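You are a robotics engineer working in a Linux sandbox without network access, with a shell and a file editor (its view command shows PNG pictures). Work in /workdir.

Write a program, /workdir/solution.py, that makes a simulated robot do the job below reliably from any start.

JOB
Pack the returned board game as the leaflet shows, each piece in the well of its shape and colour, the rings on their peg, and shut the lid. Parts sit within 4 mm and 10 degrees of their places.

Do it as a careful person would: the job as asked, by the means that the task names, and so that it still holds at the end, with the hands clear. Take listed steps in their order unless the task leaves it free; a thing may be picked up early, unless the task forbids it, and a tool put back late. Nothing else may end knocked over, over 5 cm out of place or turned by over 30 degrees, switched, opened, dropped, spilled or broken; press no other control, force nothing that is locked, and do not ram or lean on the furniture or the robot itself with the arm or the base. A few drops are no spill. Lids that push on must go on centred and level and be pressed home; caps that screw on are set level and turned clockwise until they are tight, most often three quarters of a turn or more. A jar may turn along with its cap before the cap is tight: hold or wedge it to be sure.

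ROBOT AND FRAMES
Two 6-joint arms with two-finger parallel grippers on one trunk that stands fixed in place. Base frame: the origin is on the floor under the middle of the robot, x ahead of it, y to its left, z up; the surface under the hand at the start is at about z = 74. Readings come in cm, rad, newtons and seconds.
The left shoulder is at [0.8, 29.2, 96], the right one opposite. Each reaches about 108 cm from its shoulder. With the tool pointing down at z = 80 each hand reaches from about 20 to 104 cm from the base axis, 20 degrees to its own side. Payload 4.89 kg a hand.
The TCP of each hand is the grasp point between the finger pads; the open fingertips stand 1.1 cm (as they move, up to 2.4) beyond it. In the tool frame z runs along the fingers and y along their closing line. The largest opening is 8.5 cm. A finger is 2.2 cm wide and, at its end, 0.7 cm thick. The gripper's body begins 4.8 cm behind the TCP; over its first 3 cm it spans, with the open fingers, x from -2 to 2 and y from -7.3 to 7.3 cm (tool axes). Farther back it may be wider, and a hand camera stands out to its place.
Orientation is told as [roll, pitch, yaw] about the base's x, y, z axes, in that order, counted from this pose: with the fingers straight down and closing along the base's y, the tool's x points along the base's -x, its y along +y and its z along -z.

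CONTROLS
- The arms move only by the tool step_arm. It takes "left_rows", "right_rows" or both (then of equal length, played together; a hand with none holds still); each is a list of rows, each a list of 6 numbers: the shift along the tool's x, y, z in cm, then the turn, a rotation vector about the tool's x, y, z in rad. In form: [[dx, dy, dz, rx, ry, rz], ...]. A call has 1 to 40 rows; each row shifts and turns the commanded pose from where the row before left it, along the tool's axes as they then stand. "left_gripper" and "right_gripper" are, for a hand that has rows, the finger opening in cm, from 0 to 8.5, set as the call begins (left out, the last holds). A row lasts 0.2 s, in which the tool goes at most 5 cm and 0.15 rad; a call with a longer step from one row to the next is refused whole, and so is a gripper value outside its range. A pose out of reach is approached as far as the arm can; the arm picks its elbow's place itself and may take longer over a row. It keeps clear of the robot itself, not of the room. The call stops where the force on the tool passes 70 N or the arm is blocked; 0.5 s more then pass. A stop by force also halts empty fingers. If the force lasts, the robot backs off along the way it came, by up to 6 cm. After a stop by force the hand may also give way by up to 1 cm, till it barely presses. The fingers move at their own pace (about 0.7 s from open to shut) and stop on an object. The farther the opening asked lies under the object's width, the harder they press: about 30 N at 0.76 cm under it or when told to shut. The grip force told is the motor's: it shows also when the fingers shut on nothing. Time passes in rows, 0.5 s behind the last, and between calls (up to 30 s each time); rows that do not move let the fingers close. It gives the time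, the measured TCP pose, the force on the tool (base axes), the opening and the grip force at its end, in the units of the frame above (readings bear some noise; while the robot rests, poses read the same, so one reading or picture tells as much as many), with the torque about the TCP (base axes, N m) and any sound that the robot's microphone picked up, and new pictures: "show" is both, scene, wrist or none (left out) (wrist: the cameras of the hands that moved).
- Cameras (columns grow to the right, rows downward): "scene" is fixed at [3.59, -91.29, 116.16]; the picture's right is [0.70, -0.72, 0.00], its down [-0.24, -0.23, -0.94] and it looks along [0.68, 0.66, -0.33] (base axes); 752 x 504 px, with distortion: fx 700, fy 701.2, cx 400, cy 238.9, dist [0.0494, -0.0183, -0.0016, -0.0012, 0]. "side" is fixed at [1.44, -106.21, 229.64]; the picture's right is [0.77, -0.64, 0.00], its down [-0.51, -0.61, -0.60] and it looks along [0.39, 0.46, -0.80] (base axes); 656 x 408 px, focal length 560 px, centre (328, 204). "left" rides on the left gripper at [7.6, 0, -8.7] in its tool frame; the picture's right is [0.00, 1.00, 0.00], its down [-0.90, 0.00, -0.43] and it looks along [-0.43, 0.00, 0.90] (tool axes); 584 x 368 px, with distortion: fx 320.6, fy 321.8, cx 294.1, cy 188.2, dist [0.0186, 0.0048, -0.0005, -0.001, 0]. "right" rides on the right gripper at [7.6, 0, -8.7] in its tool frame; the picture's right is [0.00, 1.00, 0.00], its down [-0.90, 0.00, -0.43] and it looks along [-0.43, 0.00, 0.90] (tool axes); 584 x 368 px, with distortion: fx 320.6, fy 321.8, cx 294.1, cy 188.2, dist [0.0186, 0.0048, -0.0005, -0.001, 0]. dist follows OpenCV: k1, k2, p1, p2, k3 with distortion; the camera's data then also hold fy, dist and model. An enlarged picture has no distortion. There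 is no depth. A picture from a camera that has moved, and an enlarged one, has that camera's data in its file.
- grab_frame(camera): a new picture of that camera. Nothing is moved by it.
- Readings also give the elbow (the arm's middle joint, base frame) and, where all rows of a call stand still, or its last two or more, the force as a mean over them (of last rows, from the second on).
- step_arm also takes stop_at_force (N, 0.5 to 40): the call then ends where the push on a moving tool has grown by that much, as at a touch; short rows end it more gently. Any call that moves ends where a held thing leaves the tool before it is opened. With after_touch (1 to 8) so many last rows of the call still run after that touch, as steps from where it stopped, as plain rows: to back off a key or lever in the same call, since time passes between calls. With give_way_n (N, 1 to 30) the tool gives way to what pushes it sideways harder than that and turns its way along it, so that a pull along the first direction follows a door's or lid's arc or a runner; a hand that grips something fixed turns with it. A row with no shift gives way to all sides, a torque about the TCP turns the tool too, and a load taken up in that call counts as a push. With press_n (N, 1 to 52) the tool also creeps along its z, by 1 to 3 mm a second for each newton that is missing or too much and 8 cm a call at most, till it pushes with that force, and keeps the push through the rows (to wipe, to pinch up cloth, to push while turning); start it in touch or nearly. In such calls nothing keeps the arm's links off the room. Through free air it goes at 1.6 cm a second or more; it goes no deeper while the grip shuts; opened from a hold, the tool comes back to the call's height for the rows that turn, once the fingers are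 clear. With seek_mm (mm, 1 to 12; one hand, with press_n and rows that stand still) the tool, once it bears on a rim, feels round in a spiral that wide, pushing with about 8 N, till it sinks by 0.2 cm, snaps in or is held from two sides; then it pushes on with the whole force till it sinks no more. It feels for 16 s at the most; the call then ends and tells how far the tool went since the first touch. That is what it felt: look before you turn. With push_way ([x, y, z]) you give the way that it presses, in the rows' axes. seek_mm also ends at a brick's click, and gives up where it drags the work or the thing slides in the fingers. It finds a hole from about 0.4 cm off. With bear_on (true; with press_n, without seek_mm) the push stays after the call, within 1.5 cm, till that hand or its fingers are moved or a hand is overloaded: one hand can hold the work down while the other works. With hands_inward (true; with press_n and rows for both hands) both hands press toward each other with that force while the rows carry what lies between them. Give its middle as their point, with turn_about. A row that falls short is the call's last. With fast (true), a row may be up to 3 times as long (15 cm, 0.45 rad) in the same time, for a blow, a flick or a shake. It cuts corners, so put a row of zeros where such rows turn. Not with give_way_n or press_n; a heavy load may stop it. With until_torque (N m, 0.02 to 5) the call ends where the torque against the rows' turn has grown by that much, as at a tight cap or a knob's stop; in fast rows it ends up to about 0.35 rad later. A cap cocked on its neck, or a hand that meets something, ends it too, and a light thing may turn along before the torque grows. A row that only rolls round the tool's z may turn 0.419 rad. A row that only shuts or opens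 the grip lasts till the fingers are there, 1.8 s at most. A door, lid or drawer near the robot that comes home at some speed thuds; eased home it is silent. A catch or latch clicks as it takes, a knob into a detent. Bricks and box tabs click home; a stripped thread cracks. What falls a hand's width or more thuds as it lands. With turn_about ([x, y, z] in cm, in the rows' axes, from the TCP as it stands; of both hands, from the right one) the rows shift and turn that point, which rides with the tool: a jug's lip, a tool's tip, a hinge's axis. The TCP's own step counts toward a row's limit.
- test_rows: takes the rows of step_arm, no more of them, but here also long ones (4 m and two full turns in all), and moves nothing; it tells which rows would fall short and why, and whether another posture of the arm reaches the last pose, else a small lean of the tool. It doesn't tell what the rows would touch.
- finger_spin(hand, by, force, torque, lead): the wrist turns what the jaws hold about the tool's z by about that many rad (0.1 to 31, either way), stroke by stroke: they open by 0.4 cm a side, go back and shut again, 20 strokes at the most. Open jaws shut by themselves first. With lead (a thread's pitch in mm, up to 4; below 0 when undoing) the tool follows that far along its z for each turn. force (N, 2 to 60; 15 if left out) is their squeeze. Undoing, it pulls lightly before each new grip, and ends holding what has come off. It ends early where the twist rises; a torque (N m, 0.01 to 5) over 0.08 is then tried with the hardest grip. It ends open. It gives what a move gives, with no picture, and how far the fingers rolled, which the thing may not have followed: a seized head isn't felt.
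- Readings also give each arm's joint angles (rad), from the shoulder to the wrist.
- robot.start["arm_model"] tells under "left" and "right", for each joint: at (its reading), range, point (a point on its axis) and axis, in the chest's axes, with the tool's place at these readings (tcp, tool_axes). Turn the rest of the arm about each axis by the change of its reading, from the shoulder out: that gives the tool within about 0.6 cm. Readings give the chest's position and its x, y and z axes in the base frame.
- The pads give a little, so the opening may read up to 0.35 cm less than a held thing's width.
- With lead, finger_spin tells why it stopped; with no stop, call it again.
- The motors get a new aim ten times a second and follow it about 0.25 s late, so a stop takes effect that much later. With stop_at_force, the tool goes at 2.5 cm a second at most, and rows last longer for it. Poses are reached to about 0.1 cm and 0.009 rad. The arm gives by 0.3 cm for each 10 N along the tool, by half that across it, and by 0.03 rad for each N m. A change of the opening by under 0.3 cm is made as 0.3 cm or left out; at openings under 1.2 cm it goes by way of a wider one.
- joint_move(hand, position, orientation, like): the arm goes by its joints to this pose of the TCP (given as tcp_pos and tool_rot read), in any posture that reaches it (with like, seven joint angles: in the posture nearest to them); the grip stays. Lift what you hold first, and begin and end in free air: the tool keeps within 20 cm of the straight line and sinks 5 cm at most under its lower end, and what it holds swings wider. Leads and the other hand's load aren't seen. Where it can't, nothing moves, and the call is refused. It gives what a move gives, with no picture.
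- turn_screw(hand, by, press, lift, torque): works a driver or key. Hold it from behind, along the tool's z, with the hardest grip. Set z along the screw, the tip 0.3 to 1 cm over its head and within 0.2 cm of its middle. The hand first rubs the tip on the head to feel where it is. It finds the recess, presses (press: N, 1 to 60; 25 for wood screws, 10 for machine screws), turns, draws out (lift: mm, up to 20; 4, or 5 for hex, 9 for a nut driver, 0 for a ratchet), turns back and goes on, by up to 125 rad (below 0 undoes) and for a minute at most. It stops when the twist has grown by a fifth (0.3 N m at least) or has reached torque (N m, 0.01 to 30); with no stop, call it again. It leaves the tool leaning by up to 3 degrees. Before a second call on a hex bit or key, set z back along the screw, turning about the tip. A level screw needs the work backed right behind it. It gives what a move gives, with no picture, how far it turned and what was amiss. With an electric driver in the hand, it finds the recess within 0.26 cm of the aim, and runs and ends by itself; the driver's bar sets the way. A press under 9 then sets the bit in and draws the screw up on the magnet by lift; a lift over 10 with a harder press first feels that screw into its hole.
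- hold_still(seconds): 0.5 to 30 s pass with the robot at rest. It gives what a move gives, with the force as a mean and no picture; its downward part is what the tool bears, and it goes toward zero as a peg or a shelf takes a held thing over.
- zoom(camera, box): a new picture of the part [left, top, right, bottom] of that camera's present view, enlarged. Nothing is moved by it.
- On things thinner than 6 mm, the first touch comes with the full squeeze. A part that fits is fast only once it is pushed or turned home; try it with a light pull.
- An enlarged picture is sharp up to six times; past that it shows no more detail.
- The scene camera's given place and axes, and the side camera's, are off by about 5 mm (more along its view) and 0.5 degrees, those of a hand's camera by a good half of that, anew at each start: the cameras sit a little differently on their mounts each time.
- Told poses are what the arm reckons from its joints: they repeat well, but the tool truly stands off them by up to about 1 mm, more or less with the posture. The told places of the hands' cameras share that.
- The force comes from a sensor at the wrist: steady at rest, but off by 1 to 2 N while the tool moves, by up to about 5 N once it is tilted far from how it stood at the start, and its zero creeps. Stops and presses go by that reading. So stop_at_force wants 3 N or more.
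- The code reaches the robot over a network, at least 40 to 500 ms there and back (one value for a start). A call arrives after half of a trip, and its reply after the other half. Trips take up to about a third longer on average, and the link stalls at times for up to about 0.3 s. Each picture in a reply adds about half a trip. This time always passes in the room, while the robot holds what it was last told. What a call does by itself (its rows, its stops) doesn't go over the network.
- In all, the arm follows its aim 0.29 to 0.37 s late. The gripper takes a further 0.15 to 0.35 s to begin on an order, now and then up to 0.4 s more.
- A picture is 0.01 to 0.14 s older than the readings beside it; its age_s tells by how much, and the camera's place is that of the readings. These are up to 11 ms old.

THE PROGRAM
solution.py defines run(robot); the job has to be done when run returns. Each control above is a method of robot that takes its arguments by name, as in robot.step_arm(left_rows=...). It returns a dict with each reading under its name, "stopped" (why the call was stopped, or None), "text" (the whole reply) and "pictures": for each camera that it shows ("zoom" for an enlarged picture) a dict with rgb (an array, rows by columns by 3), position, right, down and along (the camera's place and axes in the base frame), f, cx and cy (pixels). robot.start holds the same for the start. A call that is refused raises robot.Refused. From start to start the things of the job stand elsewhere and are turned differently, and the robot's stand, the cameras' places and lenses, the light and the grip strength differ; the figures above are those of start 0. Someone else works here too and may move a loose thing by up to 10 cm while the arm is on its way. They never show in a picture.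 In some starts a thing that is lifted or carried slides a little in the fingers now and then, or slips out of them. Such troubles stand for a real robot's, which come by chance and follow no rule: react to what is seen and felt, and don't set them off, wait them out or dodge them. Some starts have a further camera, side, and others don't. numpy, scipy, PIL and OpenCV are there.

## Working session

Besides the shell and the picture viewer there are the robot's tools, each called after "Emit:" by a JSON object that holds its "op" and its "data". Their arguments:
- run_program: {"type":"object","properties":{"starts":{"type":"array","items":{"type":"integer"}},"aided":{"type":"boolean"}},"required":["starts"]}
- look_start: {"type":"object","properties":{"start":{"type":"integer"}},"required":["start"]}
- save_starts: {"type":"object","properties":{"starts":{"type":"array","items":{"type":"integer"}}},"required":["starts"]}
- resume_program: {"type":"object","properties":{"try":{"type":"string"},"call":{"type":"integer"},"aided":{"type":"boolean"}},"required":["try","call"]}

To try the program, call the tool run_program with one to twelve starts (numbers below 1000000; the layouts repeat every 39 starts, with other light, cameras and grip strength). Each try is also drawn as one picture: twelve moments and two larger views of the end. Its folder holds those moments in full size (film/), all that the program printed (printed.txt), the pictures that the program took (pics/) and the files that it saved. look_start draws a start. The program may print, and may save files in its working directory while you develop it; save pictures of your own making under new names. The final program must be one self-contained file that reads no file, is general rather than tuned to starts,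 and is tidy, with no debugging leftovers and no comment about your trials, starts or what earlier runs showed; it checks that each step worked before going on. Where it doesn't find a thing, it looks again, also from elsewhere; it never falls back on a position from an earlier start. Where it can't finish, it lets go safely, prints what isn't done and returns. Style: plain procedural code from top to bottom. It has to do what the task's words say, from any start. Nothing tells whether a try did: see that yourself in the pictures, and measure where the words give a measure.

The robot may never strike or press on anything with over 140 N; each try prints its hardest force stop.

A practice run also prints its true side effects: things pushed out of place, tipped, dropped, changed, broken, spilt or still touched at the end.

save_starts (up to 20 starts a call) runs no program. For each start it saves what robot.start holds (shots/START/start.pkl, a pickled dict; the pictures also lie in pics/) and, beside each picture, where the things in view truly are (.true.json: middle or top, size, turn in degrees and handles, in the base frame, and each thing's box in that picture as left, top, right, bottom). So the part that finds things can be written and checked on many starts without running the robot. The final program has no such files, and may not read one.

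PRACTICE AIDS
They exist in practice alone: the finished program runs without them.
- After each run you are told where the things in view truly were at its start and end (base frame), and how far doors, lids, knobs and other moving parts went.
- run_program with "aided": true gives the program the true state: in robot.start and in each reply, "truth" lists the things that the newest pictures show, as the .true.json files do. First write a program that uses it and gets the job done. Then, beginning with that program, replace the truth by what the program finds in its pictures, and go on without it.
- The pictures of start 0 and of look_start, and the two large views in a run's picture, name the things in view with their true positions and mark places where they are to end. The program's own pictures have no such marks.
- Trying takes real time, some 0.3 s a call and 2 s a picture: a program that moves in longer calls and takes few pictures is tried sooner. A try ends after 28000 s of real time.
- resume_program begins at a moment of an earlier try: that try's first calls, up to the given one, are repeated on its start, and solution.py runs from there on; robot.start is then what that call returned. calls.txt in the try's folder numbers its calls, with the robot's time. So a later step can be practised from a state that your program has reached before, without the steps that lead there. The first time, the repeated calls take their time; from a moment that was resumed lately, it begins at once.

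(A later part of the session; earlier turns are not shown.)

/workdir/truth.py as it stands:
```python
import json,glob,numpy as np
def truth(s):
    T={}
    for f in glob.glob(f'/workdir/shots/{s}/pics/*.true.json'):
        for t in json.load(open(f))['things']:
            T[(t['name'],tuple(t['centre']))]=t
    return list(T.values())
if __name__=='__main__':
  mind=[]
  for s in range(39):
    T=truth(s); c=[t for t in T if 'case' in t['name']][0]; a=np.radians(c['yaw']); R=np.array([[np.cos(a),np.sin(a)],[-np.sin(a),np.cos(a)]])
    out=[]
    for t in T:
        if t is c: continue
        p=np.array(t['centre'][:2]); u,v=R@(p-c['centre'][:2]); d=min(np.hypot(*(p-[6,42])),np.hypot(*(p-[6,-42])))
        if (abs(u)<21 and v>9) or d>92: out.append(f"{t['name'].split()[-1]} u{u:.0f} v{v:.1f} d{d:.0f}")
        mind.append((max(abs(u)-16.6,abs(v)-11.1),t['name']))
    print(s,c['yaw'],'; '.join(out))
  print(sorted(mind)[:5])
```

```bash
cd /workdir && cat src/p3.py
```

```text
# ---------------------------------------------------------------- the arms

TOOL_DOWN = np.diag([-1.0, 1.0, -1.0])
EYE = pose((7.6, 0, -8.7), (0, -0.444, 0)) @ pose(turn=(0, 0, np.pi / 2))
WIDEST = 8.5
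CARRY = TABLE + 6.3
LINK_RADII = np.repeat([6.8, 5.0], [7, 22])
BALL = unit(np.delete(grid(*[(-1, 0, 1)] * 3), 13, 0)) * 1.1


def other(hand):
    return HANDS[hand == "left"]


def side(hand):
    return 1 if hand == "left" else -1


def tip(opening):
    """How far the fingertips stand beyond the TCP."""
    return np.sqrt(5.749 ** 2 - (opening / 2 - 0.55) ** 2) - 3.3


@functools.lru_cache(None)
def gripper(opening):
    """The gripper as convex bodies in the tool's frame, and as balls (middle, radius) that cover it."""
    y, z, span = opening / 2, tip(opening), 6.1 + 0.145 * opening
    finger = [(y, z), (y + 0.7, z), (y + 1.3, z - 0.6), (y + 1.3, z - 3.9), (y, z - 3.9)]
    link = [(y, z - 3.9), (y + 1.6, z - 3.9), (y + 3.2, z - 5), (span, -5), (span, -8.5), (3.7, -10), (y, -10)]
    hulls = [np.array([(x, way * a, b) for x in (-half, half) for a, b in profile])
             for profile, half in ((finger, 1.1), (link, 1.9)) for way in (-1, 1)]
    skins = [np.vstack([hull, edges_of(hull, step)[:, :3]]) for hull, step in zip(hulls, (0.6, 0.6, 1.5, 1.5))]
    balls = [np.c_[skin, np.full(len(skin), radius)] for skin, radius in zip(skins, (0, 0, 0.2, 0.2))]
    balls += [grid([0], [-2, 0, 2], [-7], [2.5]), grid([0], [0], [-9.5, -12.5, -15.5], [4.3]),
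              grid([-4], [0], [-9.5, -11.5], [2.4]), grid([5.5, 8.2], [0], [-9.7, -11], [2.4])]
    return [solid(hull) for hull in hulls], np.vstack(balls)


def links(hand, tools):
    """For each tool pose, the middles of balls along the arm, the play left to its reach, and its bearing."""
    base = np.array([6, 42 * side(hand), 96])
    z = tools[:, :3, 2]
    wrist = tools[:, :3, 3] - 24.2 * z
    dx, dy, _ = (wrist - base).T
    bearing = np.arctan2(dy, dx) + side(hand) * np.arcsin(13.4 / np.hypot(dx, dy).clip(14))
    out = np.stack([np.cos(bearing), np.sin(bearing), 0 * bearing], 1)
    inward = side(hand) * np.cross(out, UP)
    axis = unit(np.cross(inward, z)) * side(hand)
    second = wrist - 10 * axis
    first = second - 13.4 * inward
    reach = norm(first - base, axis=1)
    rise = np.arcsin((first - base)[:, 2] / reach) + np.arccos(((reach ** 2 + 269.6) / (85 * reach)).clip(-1, 1))
    elbow = base + 42.5 * (np.cos(rise)[:, None] * out + np.sin(rise)[:, None] * UP)
    spans = ((base + 13.8 * inward, elbow + 13.8 * inward, 7), (elbow, first, 11), (first - 2 * inward, second, 4),
             (second - 2 * axis, wrist, 4), (wrist - 2 * z, wrist + 5 * z, 3))
    roll = np.arccos((-tools[:, :3, 0] * axis).sum(1).clip(-1, 1))
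    play = np.min([81 - reach, reach - 28, 20 * (2.9 - roll), 30 * (0.86 - abs((z * inward).sum(1))),
                   30 * (-z[:, 2] - 0.3)], 0)
    return np.concatenate([np.linspace(a, b, n, axis=1) for a, b, n in spans], 1), play, bearing


def arm_bodies(hand, T, opening):
    middles = links(hand, T[None])[0][0]
    balls = np.split(middles[:, None] + LINK_RADII[:, None, None] * BALL, [7, 18, 22, 26])
    housing = gripper(opening)[1]
    housing = housing[housing[:, 3] > 1]
    balls.append(apply(T, housing[:, None, :3] + housing[:, None, 3:] * BALL))
    return [solid(ball.reshape(-1, 3)) for ball in balls] + [placed(body, T) for body in gripper(opening)[0]]


def clearance(hand, tools, opening, bodies, load=()):
    """For each tool pose, the least gap (2 at most) to the table and the bodies; below zero out of reach."""
    middles, play, _ = links(hand, tools)
    gaps = np.where(play > 0, 2.0, -1.0)
    live = np.flatnonzero(play > 0)
    balls = np.vstack([gripper(opening)[1]] + [np.r_[point, 0] for point in load])
    points = balls[:, :3] @ tools[live, :3, :3].transpose(0, 2, 1) + tools[live, None, :3, 3]
    points = np.concatenate([points, middles[live]], 1)
    radii = np.r_[balls[:, 3], LINK_RADII]
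    gaps[live] = (points[..., 2] - radii - TABLE).min(1).clip(max=2)
    owner, radii, points = np.repeat(live, len(radii)), np.tile(radii, len(live)), points.reshape(-1, 3).T
    for body in sorted(bodies, key=lambda body: -body["corners"][:, 2].max()):
        low, high = body["corners"].min(0) - 2, body["corners"].max(0) + 2
        keep = points[2] - radii < high[2]
        if not keep.all():
            owner, radii, points = owner[keep], radii[keep], points[:, keep]
        near = np.flatnonzero(abs(points[1] - (low + high)[1] / 2) < (high - low)[1] / 2 + radii)
        near = near[abs(points[0, near] - (low + high)[0] / 2) < (high - low)[0] / 2 + radii[near]]
        np.minimum.at(gaps, owner[near], outside(body, points[:, near].T) - radii[near])
    return gaps


def tools_at(stances):
    """Tool poses from stances. A stance is the place, the lean about x and y, and the yaw."""
    stances = np.atleast_2d(stances)
    turns = Rotation.from_rotvec(stances[:, 3:] * [1, 1, 0]) * Rotation.from_rotvec(stances[:, 3:] * UP)
    tools = np.tile(np.eye(4), (len(stances), 1, 1))
    tools[:, :3, :3], tools[:, :3, 3] = turns.as_matrix() @ TOOL_DOWN, stances[:, :3]
    return tools


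def stances_of(hand, tools):
    """The stances of tool poses, with the yaw counted the way round that the wrist can go."""
    z = tools[:, :3, 2]
    leans = unit(np.cross(z, UP)) * np.arccos(-z[:, 2:].clip(-1, 1))
    flat = Rotation.from_rotvec(-leans).as_matrix() @ tools[:, :3, :3] @ TOOL_DOWN
    bearing = links(hand, tools)[2]
    return np.c_[tools[:, :3, 3], leans[:, :2], bearing + wrap(np.arctan2(flat[:, 1, 0], flat[:, 0, 0]) - bearing)]


def span(a, b):
    """The length of the way between stances, with turns counted at the gripper's radius."""
    return norm((b - a) * [1, 1, 1, 25, 25, 10], axis=-1)


def home(hand):
    return tools_at([40, 52 * side(hand), 106, 0, 0, 0.4 * side(hand)])[0]


def tool(hand):
    reading = state["reading"]
    T = pose(reading[hand + "_tcp_pos"])
    T[:3, :3] = Rotation.from_euler("xyz", reading[hand + "_tool_rot"]).as_matrix() @ TOOL_DOWN
    return T


def opening_of(hand):
    return round(float(np.clip(state["reading"][hand + "_opening"], 0, WIDEST)), 1)


def obstacles(hand, without=None):
    """All that this arm must keep off. The other arm counts as at home, unless it holds the lid."""
    mate = other(hand)
    stand = tool(mate) if state["lid holder"] == mate else home(mate)
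    return things(without) + case_bodies(TRAY) + lid_bodies() + arm_bodies(mate, stand, WIDEST)


def play_rows(hand, tools, opening=None, **options):
    """Take the tool through these poses, a row each. Tells whether it went all the way."""
    if opening is not None:
        options[hand + "_gripper"] = float(np.clip(opening, 0, WIDEST))
    for first in range(0, len(tools), 40):
        poses = [tool(hand), *tools[first:first + 40]]
        steps = [inv(a) @ b for a, b in zip(poses, poses[1:])]
        options[hand + "_rows"] = [np.r_[step[:3, 3], turn_of(step)].round(5).tolist() for step in steps]
        state["reading"] = state["robot"].step_arm(**options)
        if state["reading"]["stopped"]:
            return False
    return True


def glide(hand, goal, pace=3.5, **options):
    """A straight move that starts and ends softly; pace is the longest row."""
    a, b = stances_of(hand, np.array([tool(hand), goal]))
    rows = int(1.6 * max(norm(b[:3] - a[:3]) / pace, norm(b[3:] - a[3:]) / 0.12)) + 2
    shares = np.r_[(1 - np.cos(np.arange(1, rows + 1) * np.pi / rows)) / 2, 1]
    return play_rows(hand, tools_at(a + shares[:, None] * (b - a)), **options)


def set_fingers(hand, opening):
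    play_rows(hand, [tool(hand)] * 5, opening)


def risk(stances):
    """How much worse than a low carry over the bare table it is to lose a load here."""
    places = stances[..., :3]
    over_case = (abs(apply(inv(state["case"]), places)[..., :2]) < OUTER[2]).all(-1)
    return 1 + 0.1 * (places[..., 2] - CARRY - 3).clip(0) + 0.5 * over_case + 3 * (outside(state["top"], places) + 3).clip(0, 5)


def route(hand, start, goal, opening, bodies, load=()):
    """Tool poses that lead clear of the bodies to the goal, by a safe way for a load; None if none are found."""
    ends = np.array([start, goal])
    margin = min(0.8, clearance(hand, ends, opening, bodies, load).min() - 0.15)
    if margin < -0.9:
        return None

    def free(stances):
        return clearance(hand, tools_at(stances), opening, bodies, load) > margin

    nodes = a, b = stances_of(hand, ends)
    dice = np.random.default_rng(0)
    for count in (0, 45, 70):
        if count:
            more = a + dice.choice([0, 0.25, 0.5, 0.75, 1], (400, 1)) * (b - a)
            more += dice.random((400, 1)) * dice.normal(size=more.shape) * [20, 20, 0, 0.3, 0.3, 0.4]
            more[:, 2] += 30 * (dice.random(400) * 1.5 - 0.5).clip(0) ** 1.5
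            more = np.vstack([[end + [0, 0, rise, 0, 0, 0] for end in (a, b) for rise in (4, 12, 20, 26)], more])
            more = more[(more[:, 0] > 36) & (more[:, 2] < 118) & (more[:, 1] * side(hand) > -45)]
            nodes = np.vstack([nodes, more[free(more)][:count]])
        i, j = np.triu_indices(len(nodes), 1)
        for share in (0.5, 0.25, 0.75):
            keep = free(nodes[i] + share * (nodes[j] - nodes[i])) if len(i) else []
            i, j = i[keep], j[keep]
        costs = np.full((len(nodes),) * 2, np.inf)
        costs[i, j] = costs[j, i] = 3 + span(nodes[i], nodes[j]) * (
            risk(np.linspace(nodes[i], nodes[j], 7)).mean(0) if len(load) else 1)
        passed = set()
        for _ in range(150):
            before = dijkstra(costs, indices=1, return_predecessors=True)[1]
            if before[0] < 0:
                break
            chain = [0]
            while chain[-1] != 1:
                chain.append(before[chain[-1]])
            for i, j in set(zip(chain, chain[1:])) - passed:
                if not free(np.linspace(nodes[i], nodes[j], int(span(nodes[i], nodes[j]) / 1.2) + 2)).all():
                    costs[i, j] = costs[j, i] = np.inf
                    break
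                passed.add((i, j))
            else:
                return list(tools_at(nodes[chain[1:]]))
    return None


def go(hand, goal, opening=None, load=None):
    """Go to the goal round all obstacles, with the other arm out of the way. Tells whether it got there."""
    mate = other(hand)
    if state["lid holder"] != mate and apart(tool(mate), home(mate))[0] > 2:
        travel(mate, home(mate), things() + lid_bodies() + arm_bodies(hand, tool(hand), WIDEST))
    return travel(hand, goal, obstacles(hand, load), opening, load)


def travel(hand, goal, bodies, opening=None, load=None):
    width = max(opening_of(hand), round(opening or 0, 1))
    corners = apply(inv(tool(hand)), body_of(load)["corners"]) if load else ()
    way = route(hand, tool(hand), goal, width, bodies, corners)
    return way is not None and all(glide(hand, T, opening=opening) for T in way) and apart(tool(hand), goal)[0] < 1
```

```bash
cd /workdir && cat src/p4a.py
```

```text
# ---------------------------------------------------------------- pictures

# The range of hue, and the least purity where the colour is light and where it is dark.
HUES = {"red": (-25, 12, 0.3, 0.35), "orange": (12, 37, 0.36, 0.55), "yellow": (37, 68, 0.39, 0.62),
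        "green": (85, 151, 0.22, 0.25), "teal": (149, 203, 0.22, 0.25), "blue": (203, 243, 0.3, 0.3),
        "purple": (248, 310, 0.22, 0.22)}


def view_of(picture, hand):
    """A picture of a hand's camera, with the parts of the robot that may hide things in it."""
    told = pose(picture["position"])
    told[:3, :3] = Rotation.from_matrix(np.transpose([picture[axis] for axis in ("right", "down", "along")])).as_matrix()
    screens = [placed(body, tool(hand)) for body in gripper(opening_of(hand))[0]]
    return {"hand": hand, "lens": picture, "told": told, "size": np.array(picture["rgb"].shape[1::-1]),
            "rgb": cv2.GaussianBlur(picture["rgb"].astype(np.float32), (0, 0), 0.8),
            "screens": screens + arm_bodies(other(hand), tool(other(hand)), WIDEST)[1:]}


def camera(view):
    return view["told"] @ state["mount"][view["hand"]]


def pixels(view, points):
    """Where points that are given in the camera's frame show in the picture."""
    lens = view["lens"]
    k1, k2, p1, p2, k3 = lens.get("dist", [0] * 5)
    depth = np.maximum(points[..., 2], 0.1)
    x, y = points[..., 0] / depth, points[..., 1] / depth
    r = np.minimum(x * x + y * y, 3)
    gain = 1 + k1 * r + k2 * r ** 2 + k3 * r ** 3
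    return np.stack([lens["cx"] + lens["f"] * (x * gain + 2 * p1 * x * y + p2 * (r + 2 * x * x)),
                     lens["cy"] + lens.get("fy", lens["f"]) * (y * gain + 2 * p2 * x * y + p1 * (r + 2 * y * y))], -1)


def project(view, points):
    return pixels(view, apply(inv(camera(view)), points))


def ground(view, spot, level):
    """The point at this height that a pixel shows."""
    lens = view["lens"]
    ray = np.array([0.0, 0.0, 1.0])
    for _ in range(4):
        ray[:2] += (spot - pixels(view, ray)) / lens["f"]
    eye, ray = camera(view)[:3, 3], camera(view)[:3, :3] @ ray
    return eye + ray * (level - eye[2]) / min(ray[2], -0.05)


def in_sight(view, points, bodies=(), border=4):
    spots, eye = project(view, points), camera(view)[:3, 3]
    seen = ((spots > border) & (spots < view["size"] - border)).all(1)
    seen[seen] = ~hidden(eye, points[seen], view["screens"], 0.12) & ~hidden(eye, points[seen], bodies)
    return seen


def sample(image, spots):
    spots = np.float32(spots)
    return cv2.remap(image, spots[..., 0], spots[..., 1], cv2.INTER_LINEAR, borderMode=cv2.BORDER_REPLICATE)


def table_tint(views):
    """The colour that this camera gives to a grey as light as the table, which is beige."""
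    points = grid(np.arange(58, 100), np.arange(-55, 50), [TABLE])
    rgb = np.vstack([sample(view["rgb"], project(view, points[in_sight(view, points)])[None])[0] for view in views])
    return np.median(rgb[rgb[:, 1] > np.percentile(rgb[:, 1], 45)], 0) / np.float32([1, 0.975, 0.83])


def colours(view):
    """A mask of the picture for each colour."""
    if "masks" not in view:
        rgb = view["rgb"] / state["tint"][view["hand"]]
        hue, purity, light = cv2.split(cv2.cvtColor(rgb, cv2.COLOR_RGB2HSV))
        masks = {name: ((hue - low) % 360 < high - low) & (purity > np.where(light > 0.8, pale, dark)) & (light > 0.08)
                 for name, (low, high, pale, dark) in HUES.items()}
        masks["table"] = (abs(hue - 52) < 25) & (purity > 0.1) & (purity < 0.47 - 0.13 * light) & (light > 0.12)
        light = light * (cv2.blur(np.float32(masks["table"]), (61, 61)) + 0.01) / (
            cv2.blur(light * masks["table"], (61, 61)) + 0.01)
        masks["pale"] = (purity < 0.11) & (light > 0.7)
        masks["white"] = (purity < 0.13) & (light > 1.14)
        masks["black"] = (light < 0.78) & (purity < 0.25) & (0.92 * rgb[..., :2].max(2) < rgb[..., 2] + 0.005)
        view["masks"] = masks
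    return view["masks"]


def edge_offsets(view, spots, normals, reach, signs):
    """How far along the normals the nearest strong edges lie, and how strong they are.

    A sign other than zero tells on which side the edge is lighter.
    """
    steps = np.arange(-reach - 1, reach + 1.01, 0.5)
    lines = spots[:, None] + steps[:, None] * normals[:, None]
    profile = sum(sample(view["rgb"], lines + aside * normals[:, None, ::-1] * [-1, 1]) for aside in (-1.5, 0, 1.5)) / 3
    change, steps = profile[:, 2:] - profile[:, :-2], steps[2:-2]
    slope = np.where(signs[:, None] == 0, norm(change, axis=2), (change.sum(2) * signs[:, None] / 1.73).clip(0))
    before, here, after = slope[:, :-2], slope[:, 1:-1], slope[:, 2:]
    merit = np.where((here >= before) & (here > after), here * np.exp(-(steps / reach) ** 2), 0)
    best = np.arange(len(spots)), merit.argmax(1)
    shift = 0.25 * (before - after)[best] / np.minimum((before - 2 * here + after)[best], -1e-6)
    return steps[best[1]] + shift.clip(-0.5, 0.5), np.where(merit[best] > 0, here[best], 0)


def refine(views, T, marks, spread, reaches, axes=None, mount_spread=(0,) * 6):
    """Fit a body's pose to the edges in the views, and with mount_spread the camera's seat too.

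    marks(view, pose) gives the visible edge points in the body's frame: point, way, sign and weight.
    The spreads tell how far the pose may be off along and about the axes; each reach is one round of search.
    Returns the pose, the seat's change and the share of the points that lie on an edge.
    """
    axes = T if axes is None else axes
    spread = np.r_[spread, mount_spread]
    free = np.flatnonzero(spread)
    x = np.zeros(12)

    def guess(x):
        return axes @ pose(x[:3], x[3:6]) @ inv(axes) @ T, pose(x[6:9], x[9:])

    def misfit(x):
        body, seat = guess(x)
        return np.concatenate([((pixels(view, apply(inv(camera(view) @ seat) @ body, points)) - spots) * normals).sum(1)
                               for view, points, spots, normals, _ in matches])

    for reach in reaches:
        body, seat = guess(x)
        matches, count = [], 0
        for view in views:
            rows = marks(view, body)
            if len(rows) > 3:
                M = inv(camera(view) @ seat) @ body
                points = apply(M, rows[:, :3])
                spots = pixels(view, points)
                normals = unit(pixels(view, apply(M, rows[:, :3] + 0.01 * rows[:, 3:6])) - spots) @ [[0, 1], [-1, 0]]
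                width = max(2, round(reach * view["lens"]["f"] / np.median(points[:, 2])))
                offsets, strength = edge_offsets(view, spots, normals, width, rows[:, 6])
                good = strength > 3
                matches.append((view, rows[good, :3], (spots + offsets[:, None] * normals)[good], normals[good],
                                rows[good, 7] * (strength[good] / 12).clip(max=1)))
                count += rows[:, 7].sum()
        weights = np.concatenate([[]] + [match[4] for match in matches])
        if len(weights) < 8:
            return T, np.eye(4), 0.0
        errors = misfit(x)
        slopes = np.transpose([(misfit(x + 0.01 * spread * np.eye(12)[n]) - errors) / 0.01 for n in free])
        step = np.zeros(len(free))
        for scale in np.geomspace(width, max(0.6, width / 6), 6):
            weighted = slopes.T * weights / (1 + ((errors + slopes @ step) / scale) ** 2)
            step = -np.linalg.solve(weighted @ slopes + np.eye(len(free)), weighted @ errors + x[free] / spread[free])
        x[free] += step * spread[free]
    return *guess(x), np.sqrt(weights.clip(max=1))[abs(misfit(x)) < 1].sum() / count


def case_lines():
    """The case's edges: point, way, sign, how steeply the side below must face the eye, and which side it is."""
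    lines = [(line_of(INNER, WALL, 1.2), 1, 0.05, -1), (line_of(OUTER, WALL, 1.2), 0, -99, 1),
             (line_of(polygon(24, 1.75) + PEG, FLOOR, 1), -1, -99, 1)]
    for _, outline in WELLS:
        lines += [(line_of(outline, FLOOR, 0.5), -1, -0.1, -1), (line_of(grown(outline, 0.2), RIM, 0.5), 1, 0.15, -1),
                  (line_of(grown(outline, 0.445), RIM, 0.5), -1, 0.15, 1)]
    rows = np.vstack([np.c_[line, np.tile(more, (len(line), 1))] for line, *more in lines])
    return rows[rows[:, 1] < 11]


CASE_LINES = case_lines()


def case_marks(view, T):
    rows = CASE_LINES
    rays = apply(inv(T), camera(view)[:3, 3]) - rows[:, :3]
    facing = (np.cross(rows[:, 3:6], UP) * rays).sum(1) * rows[:, 8] / rays[:, 2]
    sharp = view["lens"]["f"] / norm(rays, axis=1) > 13
    rows = rows[(facing > rows[:, 7]) & (sharp | (rows[:, 2] != RIM))]
    points = apply(T, rows[:, :3] + 0.03 * UP)
    seen = in_sight(view, points, case_bodies(WALLS + [POST]) + lid_bodies(), 10)
    seen &= ~hidden(camera(view)[:3, 3], points, [body_of(piece) for piece in state["pieces"]], 0.25)
    return np.c_[rows[:, :7], np.ones(len(rows))][seen]


def lid_marks(view, T):
    rows = edges_of(LID, 1.2)
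    rays = apply(inv(T), camera(view)[:3, 3]) - rows[:, :3]
    seen = np.maximum((rows[:, 6:9] * rays).sum(1), (rows[:, 9:] * rays).sum(1)) > 0
    seen &= (rows[:, 1] < -2) & in_sight(view, apply(T, rows[:, :3]), state["scenery"])
    return np.c_[rows[:, :6], np.zeros(len(rows)), np.ones(len(rows))][seen]


def piece_marks(kind, bodies):
    """The marks of a kind of piece that stands among these bodies: its outline, its creases and its print."""
    form = SHAPES[kind]

    def marks(view, T):
        eye = apply(inv(T), camera(view)[:3, 3])
        points, ways, first, second = np.split(form["edges"], 4, 1)
        rays = unit(eye - points)
        a, b, bend = (first * rays).sum(1), (second * rays).sum(1), (first * second).sum(1)
        outline = a * b < 0
        across = unit(np.cross(ways, rays))
        across *= np.sign((across * (first + second)).sum(1))[:, None]
        across = np.where(outline[:, None], across, unit(first + second))
        rounded = points + form["bevel"] * (across - (first + second) / (1 + bend)[:, None])
        seen = (outline | (a > 0.1) & (b > 0.1) & (bend < 0.7)) & ~hidden(eye, points, form["bodies"], -0.03)
        rows = np.c_[rounded, ways, 0 * a, np.where(outline, 1, 0.3)][seen]
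        if len(form["lines"]) and unit(eye - form["middle"])[2] > 0.6:
            rows = np.vstack([rows, np.c_[form["lines"], np.tile([0, 1], (len(form["lines"]), 1))]])
        return rows[in_sight(view, apply(T, rows[:, :3]), bodies)]

    return marks


def colour_maps(views, level, names, bodies=()):
    """A grid of points at this height, half a cm apart, and for each colour the share of views that show it there."""
    xs, ys = np.meshgrid(np.arange(34, 140, 0.5), np.arange(-95, 80, 0.5))
    cells = np.stack([xs, ys, np.full(xs.shape, level)], -1)
    votes = {name: np.zeros(xs.shape, np.float32) for name in names}
    looks = np.full(xs.shape, 0.1, np.float32)
    for view in views:
        seen = in_sight(view, cells.reshape(-1, 3), bodies).reshape(xs.shape)
        spots = project(view, cells)
        looks += seen
        for name in votes:
            votes[name] += seen * sample(np.float32(colours(view)[name]), spots)
    return cells, {name: votes[name] / looks for name in votes}


def find_top(views):
    """The space above the table's top."""
    cells, shares = colour_maps(views, TABLE, ["table"], lid_bodies())
    mask = cv2.morphologyEx(np.uint8(shares["table"] > 0.6), cv2.MORPH_OPEN, np.ones((9, 9)))
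    parts = [cells[contour[:, 0, 1], contour[:, 0, 0], :2]
             for contour in cv2.findContours(mask, cv2.RETR_EXTERNAL, cv2.CHAIN_APPROX_SIMPLE)[0]
             if cv2.contourArea(contour) > 1600]
    outline = np.vstack(parts + [apply(state["case"], prism(OUTER, 0))[:, :2]])
    low, high = outline.min(0), outline.max(0)
    return solid(prism(rectangle(max(70, high[0] - low[0]), high[1] - low[1]) + [low[0] + 35, (low + high)[1] / 2], 0, 200))


def find_print(views, level, patches, window, yaws, bodies=()):
    """How well, and where on the table, a flat pattern of coloured patches matches the views."""
    cells, shares = colour_maps(views, level, {name for name, _ in patches}, bodies)
    half = int(2 * norm(window, axis=1).max()) + 1

    def drawn(outlines, yaw):
        canvas = np.zeros((2 * half + 1,) * 2, np.float32)
        for outline in outlines:
            corners = 2 * outline @ pose(turn=yaw * UP)[:2, :2].T + half
            cv2.fillConvexPoly(canvas, np.int32(16 * corners), 1, cv2.LINE_8, 4)
        return canvas

    results = []
    for yaw in yaws:
        match = 0
        for name in shares:
            inside = drawn([outline for colour, outline in patches if colour == name], yaw)
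            rest = drawn([window], yaw) * (1 - inside)
            kernel = inside / inside.sum() - rest / rest.sum()
            match = match + cv2.filter2D(shares[name], -1, kernel, borderType=cv2.BORDER_CONSTANT)
        best = cells.reshape(-1, 3)[match.argmax()]
        results.append((match.max() / len(shares), pose((*best[:2], TABLE), yaw * UP)))
    return max(results, key=lambda result: result[0])


ON_TABLE = (1, 1, 0, 0, 0, 0.3)


def find_case(views):
    """Find the case by its wells' colours and tell how far its lid stands open."""
    patches = [(colour, outline) for colour, outline in WELLS if colour not in ("white", "black")]
    match, state["case"] = find_print(views, TABLE + 1, patches, INNER, np.radians(np.arange(0, 360, 4)))
    state["case"], _, support = refine(views, state["case"], case_marks, ON_TABLE, (1.2, 0.8, 0.5, 0.3))
    return match, support


def measure_lid(views, angles):
    """The angle at which the lid's edges fit the views best, and the share of them that fit."""
    fits = [refine(views, lid_pose(angle), lid_marks, (0, 0, 0, 0.1, 0, 0), (1.5, 0.7, 0.4)) for angle in angles]
    T, _, support = max(fits, key=lambda fit: fit[2])
    return -turn_of(inv(lid_pose(0)) @ T)[0], support


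def find_scenery(views):
    """The leaflet by its white foot, and the stack of boxes by the print on top."""
    foot = [("pale", rectangle(2.5, 42) + [1.25, 0])]
    top = [("teal", rectangle(20, 6) + [0, 10.3]), ("teal", rectangle(20, 4) - [0, 11.3]),
           ("green", rectangle(18.4, 6.4) - [0, 5.8])]
    found = []
    for body, level, patches, window in ((LEAFLET, 0, foot, rectangle(6.5, 52) - [0.75, 0]),
                                         (STACK, 10, top, rectangle(26, 33))):
        match, T = find_print(views, TABLE + level, patches, window, np.radians(np.arange(-30, 31, 2)),
                              lid_bodies() + case_bodies(WALLS + TRAY[:1]))
        if match > 0.35:
            found.append(placed(body, T))
    return found


def calibrate(hand, views):
    """Find how this hand's camera truly sits, from its views of the case."""
    case, seat, support = refine(views, state["case"], case_marks, ON_TABLE, (0.8, 0.5, 0.3, 0.2, 0.15),
                                 mount_spread=(0.1, 0.1, 0.1, 0.002, 0.002, 0.002))
    if support > 0.4:
        state["case"], state["mount"][hand] = case, state["mount"][hand] @ seat
    return support


def rest_poses(kind, fallen):
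    """The ways in which a piece can lie on a level surface, round the origin."""
    form = SHAPES[kind]
    poses = []
    for roll in (0, *form["tumbles"]) if fallen else (0,):
        T, ways = pose(turn=(np.radians(roll), 0, 0)), 1 if roll % 180 else form["ways"]
        T = shifted(T, -apply(T, form["middle"]) * [1, 1, 0] - UP * apply(T, form["whole"]["corners"])[:, 2].min())
        poses += [pose(turn=yaw * UP) @ T for yaw in np.arange(0, 2 * np.pi / ways - 0.01, np.pi / 12)]
    return poses


def outline_of(view, corners):
    return cv2.convexHull(np.float32(project(view, corners)))


def overlap(a, b):
    shared = cv2.intersectConvexConvex(a, b)[0]
    return shared / max(cv2.contourArea(a) + cv2.contourArea(b) - shared, 1)


def match_blob(view, blob, kind, levels, fallen):
    """The pose in which this kind of piece explains a patch of colour best, and how well."""
    form = SHAPES[kind]
    moments = cv2.moments(blob)
    centre = np.array([moments["m10"], moments["m01"]]) / moments["m00"]
    trials = []
    for level, T, coloured in itertools.product(levels, rest_poses(kind, fallen), form["coloured"]):
        height = apply(T, coloured).mean(0)[2]
        start = ground(view, centre, level + height)
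        T = shifted(T, start - UP * height)
        own = cv2.moments(outline_of(view, apply(T, coloured)))
        if not 0.5 < moments["m00"] / max(own["m00"], 1) < 1.8:
            continue
        T = shifted(T, start - ground(view, np.array([own["m10"], own["m01"]]) / own["m00"], level + height))
        trials.append((overlap(blob, outline_of(view, apply(T, coloured))), T, coloured))
    best = 0, None
    for fit, T, coloured in sorted(trials, key=lambda trial: -trial[0])[:4 if form["ways"] < 4 or fallen else 2]:
        if fit > 0.55:
            T, _, support = refine([view], T, piece_marks(kind, lid_bodies() + case_bodies(WALLS)),
                                   (0.3, 0.3, 0, 0, 0, 0.15), (0.5, 0.3, 0.2), pose(apply(T, form["middle"])))
            best = max(best, (support * overlap(blob, outline_of(view, apply(T, coloured))), T), key=lambda pair: pair[0])
    return best


def sightings(view, colour, fallen=False):
    """The loose pieces of this colour that the view shows."""
    eye = camera(view)[:3, 3]
    mask = np.uint8(colours(view)[colour])
    covers = view["screens"][:4] + (case_bodies(WALLS) + lid_bodies() if colour in ("orange", "black") else [])
    for body in covers:
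        if apply(inv(camera(view)), body["corners"])[:, 2].min() > 0.5:
            corners = np.int32(outline_of(view, body["corners"]).clip(-9999, 9999))
            cv2.fillConvexPoly(mask, corners, 0)
            cv2.polylines(mask, [corners], True, 0, 3)
    gap = int(0.8 * view["lens"]["f"] / (eye[2] - TABLE)) | 1
    mask = cv2.morphologyEx(mask, cv2.MORPH_OPEN, np.ones((2, 2)))
    mask = cv2.morphologyEx(mask, cv2.MORPH_CLOSE, cv2.getStructuringElement(cv2.MORPH_ELLIPSE, (gap, gap)))
    found = []
    for contour in cv2.findContours(mask, cv2.RETR_EXTERNAL, cv2.CHAIN_APPROX_SIMPLE)[0]:
        blob = np.float32(cv2.convexHull(contour))
        spot = ground(view, blob[:, 0].mean(0), TABLE + 1)
        scale = view["lens"]["f"] / norm(spot - eye)
        if (scale < 4 or not 1.5 < cv2.contourArea(blob) / scale ** 2 < 45
                or hidden(eye, spot[None], state["scenery"] + lid_bodies(), -1.5)[0]
                or (abs(apply(inv(state["case"]), spot)[:2]) < OUTER[2]).all()):
            continue
        around = blob[:, 0] + unit(blob[:, 0] - blob[:, 0].mean(0)) * 0.7 * scale
        if sample(np.float32(colours(view)["table"]), around[None]).mean() < 0.4:
            continue
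        kinds = sorted({place["kind"] for place in PLACES if place["colour"] == colour})
        (score, T), kind = max(((match_blob(view, blob, kind, [TABLE], fallen), kind) for kind in kinds),
                               key=lambda pair: pair[0][0])
        if score > 0.38:
            found.append({"kind": kind, "colour": colour, "pose": T, "score": score, "place": None, "scale": scale})
    return found
```

```bash
cd /workdir && cat src/p5.py src/t_survey.py dev.py off.py logs.py
```

```text
# ---------------------------------------------------------------- planning

ROOMY, SNUG = 1.2, 0.5
PAD = grid(np.linspace(-1.1, 1.1, 23), [0], np.linspace(-3.7, 0, 38))


def upright(T):
    return T[2, 2] > 0.9


def foot(piece, T):
    """The height of the piece's lowest point in this pose."""
    return apply(T, SHAPES[piece["kind"]]["whole"]["corners"])[:, 2].min()


def grasps(piece):
    """The ways to take a piece: the tool's pose in the piece's frame, the width, and a cost."""
    T, form = piece["pose"], SHAPES[piece["kind"]]
    found = []
    for (bearing, width, point, depth, cost), flip in itertools.product(form["pinches"], (0, 180)):
        y = (T @ pose(turn=np.radians(bearing + flip) * UP))[:3, 0]
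        if abs(y[2]) > 0.4:
            continue
        point = apply(T, point)
        if not upright(T):
            depth = point[2] - foot(piece, T) - 0.3
        for pitch in np.radians(np.arange(-64, 65, 8)):
            R = frame(y, Rotation.from_rotvec(y * pitch).apply(unit(y * y[2] - UP)), (0, 0, 0))
            pad = apply(R, PAD)
            low = pad[:, 2].min()
            bite = np.r_[pad[pad[:, 2] < low + 1.3 * depth, :2].mean(0), low + depth]
            found.append((inv(T) @ shifted(R, point - bite - tip(width) * R[:3, 2]), width, cost + 3 * pitch ** 2))
    return found


def stroke_costs(hand, tools, openings, lifts, bodies):
    """The cost of coming straight down to each tool pose from the end of its lift; infinite where it can't be done."""
    costs = np.zeros(len(tools))
    for opening in np.unique(openings):
        chosen = np.flatnonzero(openings == opening)
        _, first, same = np.unique(tools[chosen].round(2) + 0.0, axis=0, return_index=True, return_inverse=True)
        poses, ways = tools[chosen[first]], lifts[chosen[first]]
        gaps = np.where(clearance(hand, poses, opening, bodies) > 0.05, 2.0, -1.0)
        for share, wanted in ((0.09, 0), (1, 0.35), (0.33, 0.1), (0.66, 0.1)):
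            live = gaps > 0.1
            between = poses[live]
            between[:, :3, 3] += share * ways[live]
            gaps[live] = gaps[live].clip(max=clearance(hand, between, opening, bodies) - wanted)
        sight = unit(poses[:, :3, :3] @ [-7.6, 0, 11])
        cost = 4 * (0.6 - gaps).clip(0) + 0.3 * (3 - links(hand, poses)[1]).clip(0) + 6 * (sight[:, 2] + 0.62).clip(0)
        costs[chosen] = np.where(gaps > 0.1, cost, np.inf)[same.ravel()]
    return costs


def picks(piece, hands):
    """The ways in which these hands can take the piece up: straight up, else back along the leaning tool."""
    options = grasps(piece)
    found = []
    for hand in hands if options else ():
        tools = piece["pose"] @ np.array([grasp for grasp, _, _ in options])
        openings = np.array([width + ROOMY for _, width, _ in options]).round(1)
        rise, bodies = CARRY - foot(piece, piece["pose"]), obstacles(hand)
        costs, lifts = np.full(len(tools), np.inf), np.zeros((len(tools), 3))
        for slant in (0, 1):
            left = costs == np.inf
            lifts[left] = rise * (UP - slant * tools[left, :3, 2] * [1.5, 1.5, 0])
            costs[left] = slant + stroke_costs(hand, tools[left], openings[left], lifts[left], bodies)
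        costs += 0.008 * span(stances_of(hand, tool(hand)[None]), stances_of(hand, tools))
        found += [{"hand": hand, "grasp": grasp, "width": width, "lift": lift, "cost": cost + own}
                  for cost, lift, (grasp, width, own) in zip(costs, lifts, options) if cost < np.inf]
    return found


def raised(piece, T):
    return shifted(T, UP * (CARRY - foot(piece, T)))


def transfer(piece, options, goals):
    """The best of the picks with which the piece can be carried to one of the goal poses; None if none can."""
    plans = []
    for hand in HANDS:
        pairs = [{**option, "goal": goal} for option in options if option["hand"] == hand for goal in goals]
        if pairs:
            starts = np.array([piece["pose"] @ pair["grasp"] for pair in pairs])
            ends = np.array([pair["goal"] @ pair["grasp"] for pair in pairs])
            openings = np.array([pair["width"] + SNUG for pair in pairs]).round(1)
            lifts = np.tile(UP * (CARRY - goals[0][2, 3]), (len(pairs), 1))
            costs = stroke_costs(hand, ends, openings, lifts, obstacles(hand, piece))
            costs += 0.015 * span(stances_of(hand, starts), stances_of(hand, ends))
            plans += [{**pair, "cost": pair["cost"] + cost} for cost, pair in zip(costs, pairs) if cost < np.inf]
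    plans.sort(key=lambda plan: plan["cost"])
    for plan in plans[:1] + plans[4:20:10]:
        hand, grasp = plan["hand"], plan["grasp"]
        start, end = shifted(piece["pose"], plan["lift"]) @ grasp, raised(piece, plan["goal"]) @ grasp
        load = apply(inv(grasp), SHAPES[piece["kind"]]["whole"]["corners"])
        plan["way"] = route(hand, start, end, round(plan["width"], 1), obstacles(hand, piece), load)
        if plan["way"]:
            return plan
    return None


def seats(place):
    """The poses in which a piece sits in this place."""
    ways = SHAPES[place["kind"]]["ways"]
    return [state["case"] @ place["pose"] @ pose(turn=2 * np.pi * n / ways * UP) for n in range(ways)]


def free_spots(piece):
    """Places on the table with room round them, the handiest first."""
    spots = grid(np.arange(50, 100, 2.0), np.arange(-60, 60, 2.0), [TABLE])
    spots = spots[outside(state["top"], spots) < -5]
    shadows = [solid(prism(body["corners"][:, :2], TABLE - 9, TABLE + 9))
               for body in things(piece) + case_bodies(TRAY[:1]) + [placed(LID_BODIES[0], lid_pose(state["open"]))]]
    room = np.min([outside(body, spots) for body in shadows], 0)
    reach = np.max([norm(spots[:, :2] - [6, 42 * side(hand)], axis=1) for hand in HANDS], 0)
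    costs = 4 * (7 - room).clip(0) + 0.2 * norm(spots - piece["pose"][:3, 3], axis=1) + 0.6 * (reach - 82).clip(0)
    chosen = []
    for spot in spots[np.argsort(costs)][room[np.argsort(costs)] > 4]:
        if all(norm(spot - taken) > 7 for taken in chosen):
            chosen.append(spot)
    return chosen[:14]


def relay(piece, options, place):
    """A transfer to a free spot on the table, from where the piece can be taken on to its place."""
    for spot in free_spots(piece) if options else ():
        plan = transfer(piece, options, [pose(spot, yaw * UP) for yaw in np.arange(12) * np.pi / 6])
        if plan:
            now, piece["pose"] = piece["pose"], plan["goal"]
            onward = transfer(piece, picks(piece, HANDS), seats(place))
            piece["pose"] = now
            if onward:
                return plan
    return None


def run(robot):
    state.update(robot=robot, reading=robot.start)
    for hand in HANDS:
        glide(hand, shifted(tool(hand), UP * (112 - tool(hand)[2, 3])))
    glide("right", shifted(home("right"), 6 * UP))
    for hand in HANDS:
        s = side(hand)
        for st in ([62, 4 * s, 112, 0, 0.1, 0], [84, 46 * s, 112, 0.1 * s, 0, -0.9 * s], [60, 38 * s, 112, 0, 0.1, 0]):
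            ok = glide(hand, tools_at(st)[0], show="wrist")
            if not ok or apart(tool(hand), tools_at(st)[0])[0] > 0.6: print(hand, st, state["reading"]["stopped"], tool(hand)[:3, 3])
        glide(hand, home(hand))


# ---- development recorder
import pickle as _pickle, traceback as _tb, time as _time
_run = run
class _Recorder:
    def __init__(s, robot): s._r = robot; s.start = robot.start; s.Refused = robot.Refused; s.log = []
    def __getattr__(s, name):
        f = getattr(s._r, name)
        def call(**k):
            r = f(**k); q = dict(r)
            if q.get("pictures"): q["pictures"] = {c: {a: (cv2.imencode(".png", b)[1] if a == "rgb" else b) for a, b in p.items()} for c, p in q["pictures"].items()}
            s.log.append((name, k, q)); return r
        return call
def run(robot):
    r = _Recorder(robot)
    try: _run(r)
    except Exception: _tb.print_exc(); print("CRASH", _tb.format_exc()[-600:])
    _pickle.dump((robot.start, r.log), open("log.pkl", "wb"))
import sys,glob,time
from logs import *
from mont import mont
from truth import truth
for f in sorted(glob.glob('/workdir/src/p*.py')): exec(compile(open(f).read(),f,'exec'))
np.set_printoptions(precision=2,suppress=True,linewidth=200)
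KIND={'die':'die','pack':'card pack','boat':'boat','timer':'sand timer','ring':'ring','tile':'island'}
def true_pieces(s):
    out=[]
    for t in truth(s%39):
        w=t['name'].split(); T=pose([*t['centre'][:2],74],[0,0,np.radians(t['yaw'])])
        if w[-1]=='case': case=T; continue
        k=KIND[w[-1]]; out.append(dict(kind=k,colour={'ring':'orange','island':'green','sand timer':'black'}.get(k,w[0]),pose=T))
    return case,out
def survey_views(d):
    state.update(mount={h:np.eye(4) for h in HANDS},scenery=[],pieces=[]); state['lid holder']=None; V=[]
    for c,p,r in pics(d):
        state['reading']=r; V.append(view_of(p,c))
    state['tint']={h:table_tint([v for v in V if v['hand']==h]) for h in HANDS}
    return V
S12=[1, 2, 6, 7, 9, 11, 17, 23, 30, 33, 34, 38]
def draw_body(im,v,b,col=(255,0,255),k=1):
    h=cv2.convexHull(np.float32(project(v,b['corners']))); cv2.polylines(im,[np.int32(((h+.5)*k-.5)*16)],True,col,1,cv2.LINE_AA,4)
def draw_pts(im,v,Q,col=(0,0,255),k=1):
    for q in project(v,Q): cv2.circle(im,tuple(np.int32(((q+.5)*k-.5)*16)),14,col,-1,cv2.LINE_AA,4)
def bgr(v,k=1): return cv2.resize(np.ascontiguousarray(v['lens']['rgb'][...,::-1]),None,fx=k,fy=k,interpolation=cv2.INTER_CUBIC)
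import pickle,cv2,numpy as np
def load(d):
    start,log=pickle.load(open(f'/workdir/runs/{d}/log.pkl','rb'))
    for n,k,r in log:
        for p in (r.get('pictures') or {}).values(): p['rgb']=cv2.imdecode(p['rgb'],1)
    return start,log
def pics(d):
    s,l=load(d); return [(c,p,r) for n,k,r in l for c,p in (r.get('pictures') or {}).items()]
```

View /workdir/start0/pics/000_scene.png

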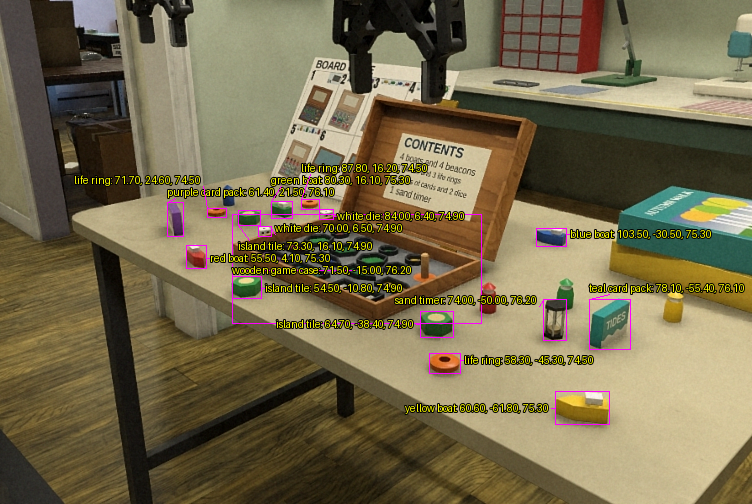

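View /workdir/start0/pics/000_side.png

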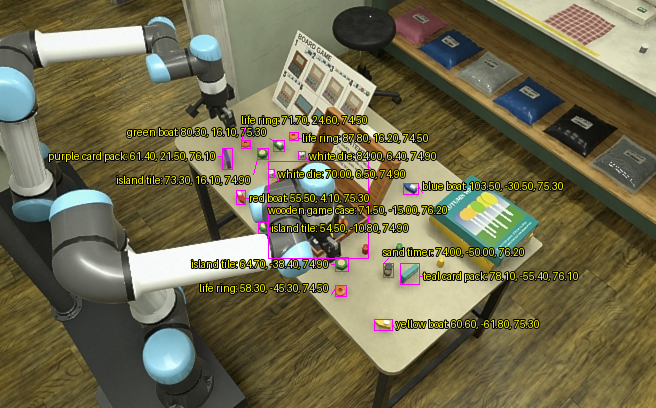

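```bash
cd /workdir && cat c2.py c4.py truth.py mont.py; ls runs; ls runs/008_start1 runs/008_start1/*; ls v | tail -30
```

```text
exec(open('off.py').read())
ims=[]
for s in S12:
    V=survey_views(f'008_start{s}'); C,P=true_pieces(s); state['lid']=np.radians(115)
    m=find_case(V); c=[calibrate(h,[v for v in V if v['hand']==h]) for h in HANDS]; a=measure_lid(V,np.radians([90,98,106,114,122,130]))
    state['scenery']=find_scenery(V)
    print(s,np.round(c,2),(state['case']-C)[:2,3],np.degrees(wrap(yaw_of(state['case'])-yaw_of(C))).round(1),'lid',np.degrees(a[0]).round(1),round(a[1],2),len(state['scenery']),state['mount']['left'][:3,3],state['mount']['right'][:3,3])
    t=time.time(); best={}; bad=[]; bea={}
    for i,v in enumerate(V):
        F=[p for c in {p['colour'] for p in PLACES} for p in sightings(v,c)]
        im=bgr(v)
        for p in F:
            draw_body(im,v,body_of(p))
            m=[j for j,q in enumerate(P) if q['kind']==p['kind'] and q['colour']==p['colour'] and apart(p['pose'],q['pose'])[0]<1.5]
            if m:
                q=P[m[0]]; e=abs(np.degrees(wrap(yaw_of(p['pose'])-yaw_of(q['pose']),2*np.pi/SHAPES[p['kind']]['ways'])))
                best.setdefault(m[0],[]).append((round(p['score'],2),round(apart(p['pose'],q['pose'])[0],2),round(e)))
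                if e>12: bad.append((i,'yaw',p['kind'],round(p['score'],2),round(e)))
            elif p['kind']=='beacon': bea.setdefault(p['colour'],[]).append(np.r_[p['pose'][:2,3].round(),p['score']].round(2).tolist())
            else: bad.append((i,p['kind'],p['colour'],p['pose'][:2,3].round().tolist(),round(p['score'],2)))
        for b in state['scenery']: draw_body(im,v,b)
        if s in map(int,sys.argv[1:]): ims.append(im)
    B=np.array([max(l) for l in best.values()])
    print('  t %.1f'%(time.time()-t),'missed',[(q['kind'],q['pose'][:2,3].round().tolist()) for j,q in enumerate(P) if j not in best],'minscore',B[:,0].min(),'maxerr',B[:,1:].max(0),'bad',str(bad).replace('np.float64',''))
    print('  ',{k:(len(l),np.ptp(l,axis=0)[:2].max(),max(x[2] for x in l)) for k,l in bea.items()}.__repr__().replace('np.float64',''))
if ims: mont(ims,'v/a.png',3)
exec(open('off.py').read())
def setup(s):
    state['case'],P=true_pieces(s); state['lid']=state['open']=np.radians(115); state['lid holder']=None
    state['reading']=pickle.load(open(f'shots/{s}/start.pkl','rb')); state['pieces']=P
    for p in P: p['place']=None
    state['ground']=np.vstack([p['pose'][:2,3] for p in P]+[apply(state['case'],prism(OUTER,0))[:,:2]])
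if __name__=='__main__':
  for s in map(int,sys.argv[1:]):
    V=survey_views(f'008_start{s}'); state['lid']=np.radians(115); find_case(V); sc=find_scenery(V); state['top']=find_top(V); setup(s); state['scenery']=sc
    out=[]; t=time.time()
    for n,place in enumerate(PLACES):
        c=[p for p in state['pieces'] if p['kind']==place['kind'] and p['colour']==place['colour'] and p['place'] is None]
        if not c:
            p=dict(kind=place['kind'],colour=place['colour'],pose=pose([60,25,74]),place=None); state['pieces'].append(p); p['pose']=pose(free_spots(p)[0])
        else: p=c[0]
        o=picks(p,HANDS); plan=transfer(p,o,seats(place)); tag=''
        if not plan: plan=relay(p,o,place); tag='R'
        if plan:
            z=(p['pose']@plan['grasp'])[2,2]; out.append(f"{p['kind'][:3]}{tag}{plan['hand'][0]}{np.degrees(np.arccos(min(1,-z))):.0f}/{plan['cost']:.1f}"+('' if len(plan['way'])<2 else f"[{len(plan['way'])} z{max(w[2,3] for w in plan['way']):.0f} x{min(w[0,3] for w in plan['way']):.0f}]"))
        else: out.append(f"**{p['kind']} {len(o)} {apply(inv(state['case']),p['pose'][:3,3]).round()[:2]}**")
        p['pose']=seats(place)[0]; p['place']=n
    print(s,state['top']['corners'][:,:2].min(0),state['top']['corners'][:,:2].max(0),'%.0fs'%(time.time()-t),' '.join(out),flush=True)
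import json,glob,numpy as np
def truth(s):
    T={}
    for f in glob.glob(f'/workdir/shots/{s}/pics/*.true.json'):
        for t in json.load(open(f))['things']:
            T[(t['name'],tuple(t['centre']))]=t
    return list(T.values())
if __name__=='__main__':
  mind=[]
  for s in range(39):
    T=truth(s); c=[t for t in T if 'case' in t['name']][0]; a=np.radians(c['yaw']); R=np.array([[np.cos(a),np.sin(a)],[-np.sin(a),np.cos(a)]])
    out=[]
    for t in T:
        if t is c: continue
        p=np.array(t['centre'][:2]); u,v=R@(p-c['centre'][:2]); d=min(np.hypot(*(p-[6,42])),np.hypot(*(p-[6,-42])))
        if (abs(u)<21 and v>9) or d>92: out.append(f"{t['name'].split()[-1]} u{u:.0f} v{v:.1f} d{d:.0f}")
        mind.append((max(abs(u)-16.6,abs(v)-11.1),t['name']))
    print(s,c['yaw'],'; '.join(out))
  print(sorted(mind)[:5])
import sys, cv2, numpy as np
def mont(files,out,cols=2,w=None):
    ims=[cv2.imread(f) if isinstance(f,str) else f for f in files]
    if w is None: w=ims[0].shape[1]
    ims=[cv2.resize(i,(w,int(i.shape[0]*w/i.shape[1])),interpolation=cv2.INTER_CUBIC if w>i.shape[1] else cv2.INTER_AREA) for i in ims]
    h=max(i.shape[0] for i in ims)
    rows=(len(ims)+cols-1)//cols
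    M=np.zeros((rows*h,cols*w,3),np.uint8)
    for k,i in enumerate(ims):
        M[(k//cols)*h:(k//cols)*h+i.shape[0],(k%cols)*w:(k%cols+1)*w]=i
    cv2.imwrite(out,M)
if __name__=='__main__':
    mont(sys.argv[4:],sys.argv[1],int(sys.argv[2]),int(sys.argv[3]))
003_start0
004_start0
005_start0
006_start0
007_start0
008_start1
008_start11
008_start17
008_start2
008_start23
008_start30
008_start33
008_start34
008_start38
008_start6
008_start7
008_start9
runs/008_start1/calls.txt
runs/008_start1/film.png
runs/008_start1/log.pkl
runs/008_start1/printed.txt
runs/008_start1/solution.py

runs/008_start1:
calls.txt
film
film.png
log.pkl
pics
printed.txt
solution.py

runs/008_start1/film:
00_0s.png
01_8s.png
02_8s.png
03_17s.png
04_25s.png
05_25s.png
06_31s.png
07_31s.png
08_36s.png
09_44s.png
10_44s.png
11_44s.png

runs/008_start1/pics:
000_left.json
000_left.png
000_right.json
000_right.png
000_scene.json
000_scene.png
000_side.json
000_side.png
005_left.json
005_left.png
006_left.json
006_left.png
008_left.json
008_left.png
011_right.json
011_right.png
013_right.json
013_right.png
015_right.json
015_right.png
a.png
b.png
c.png
```

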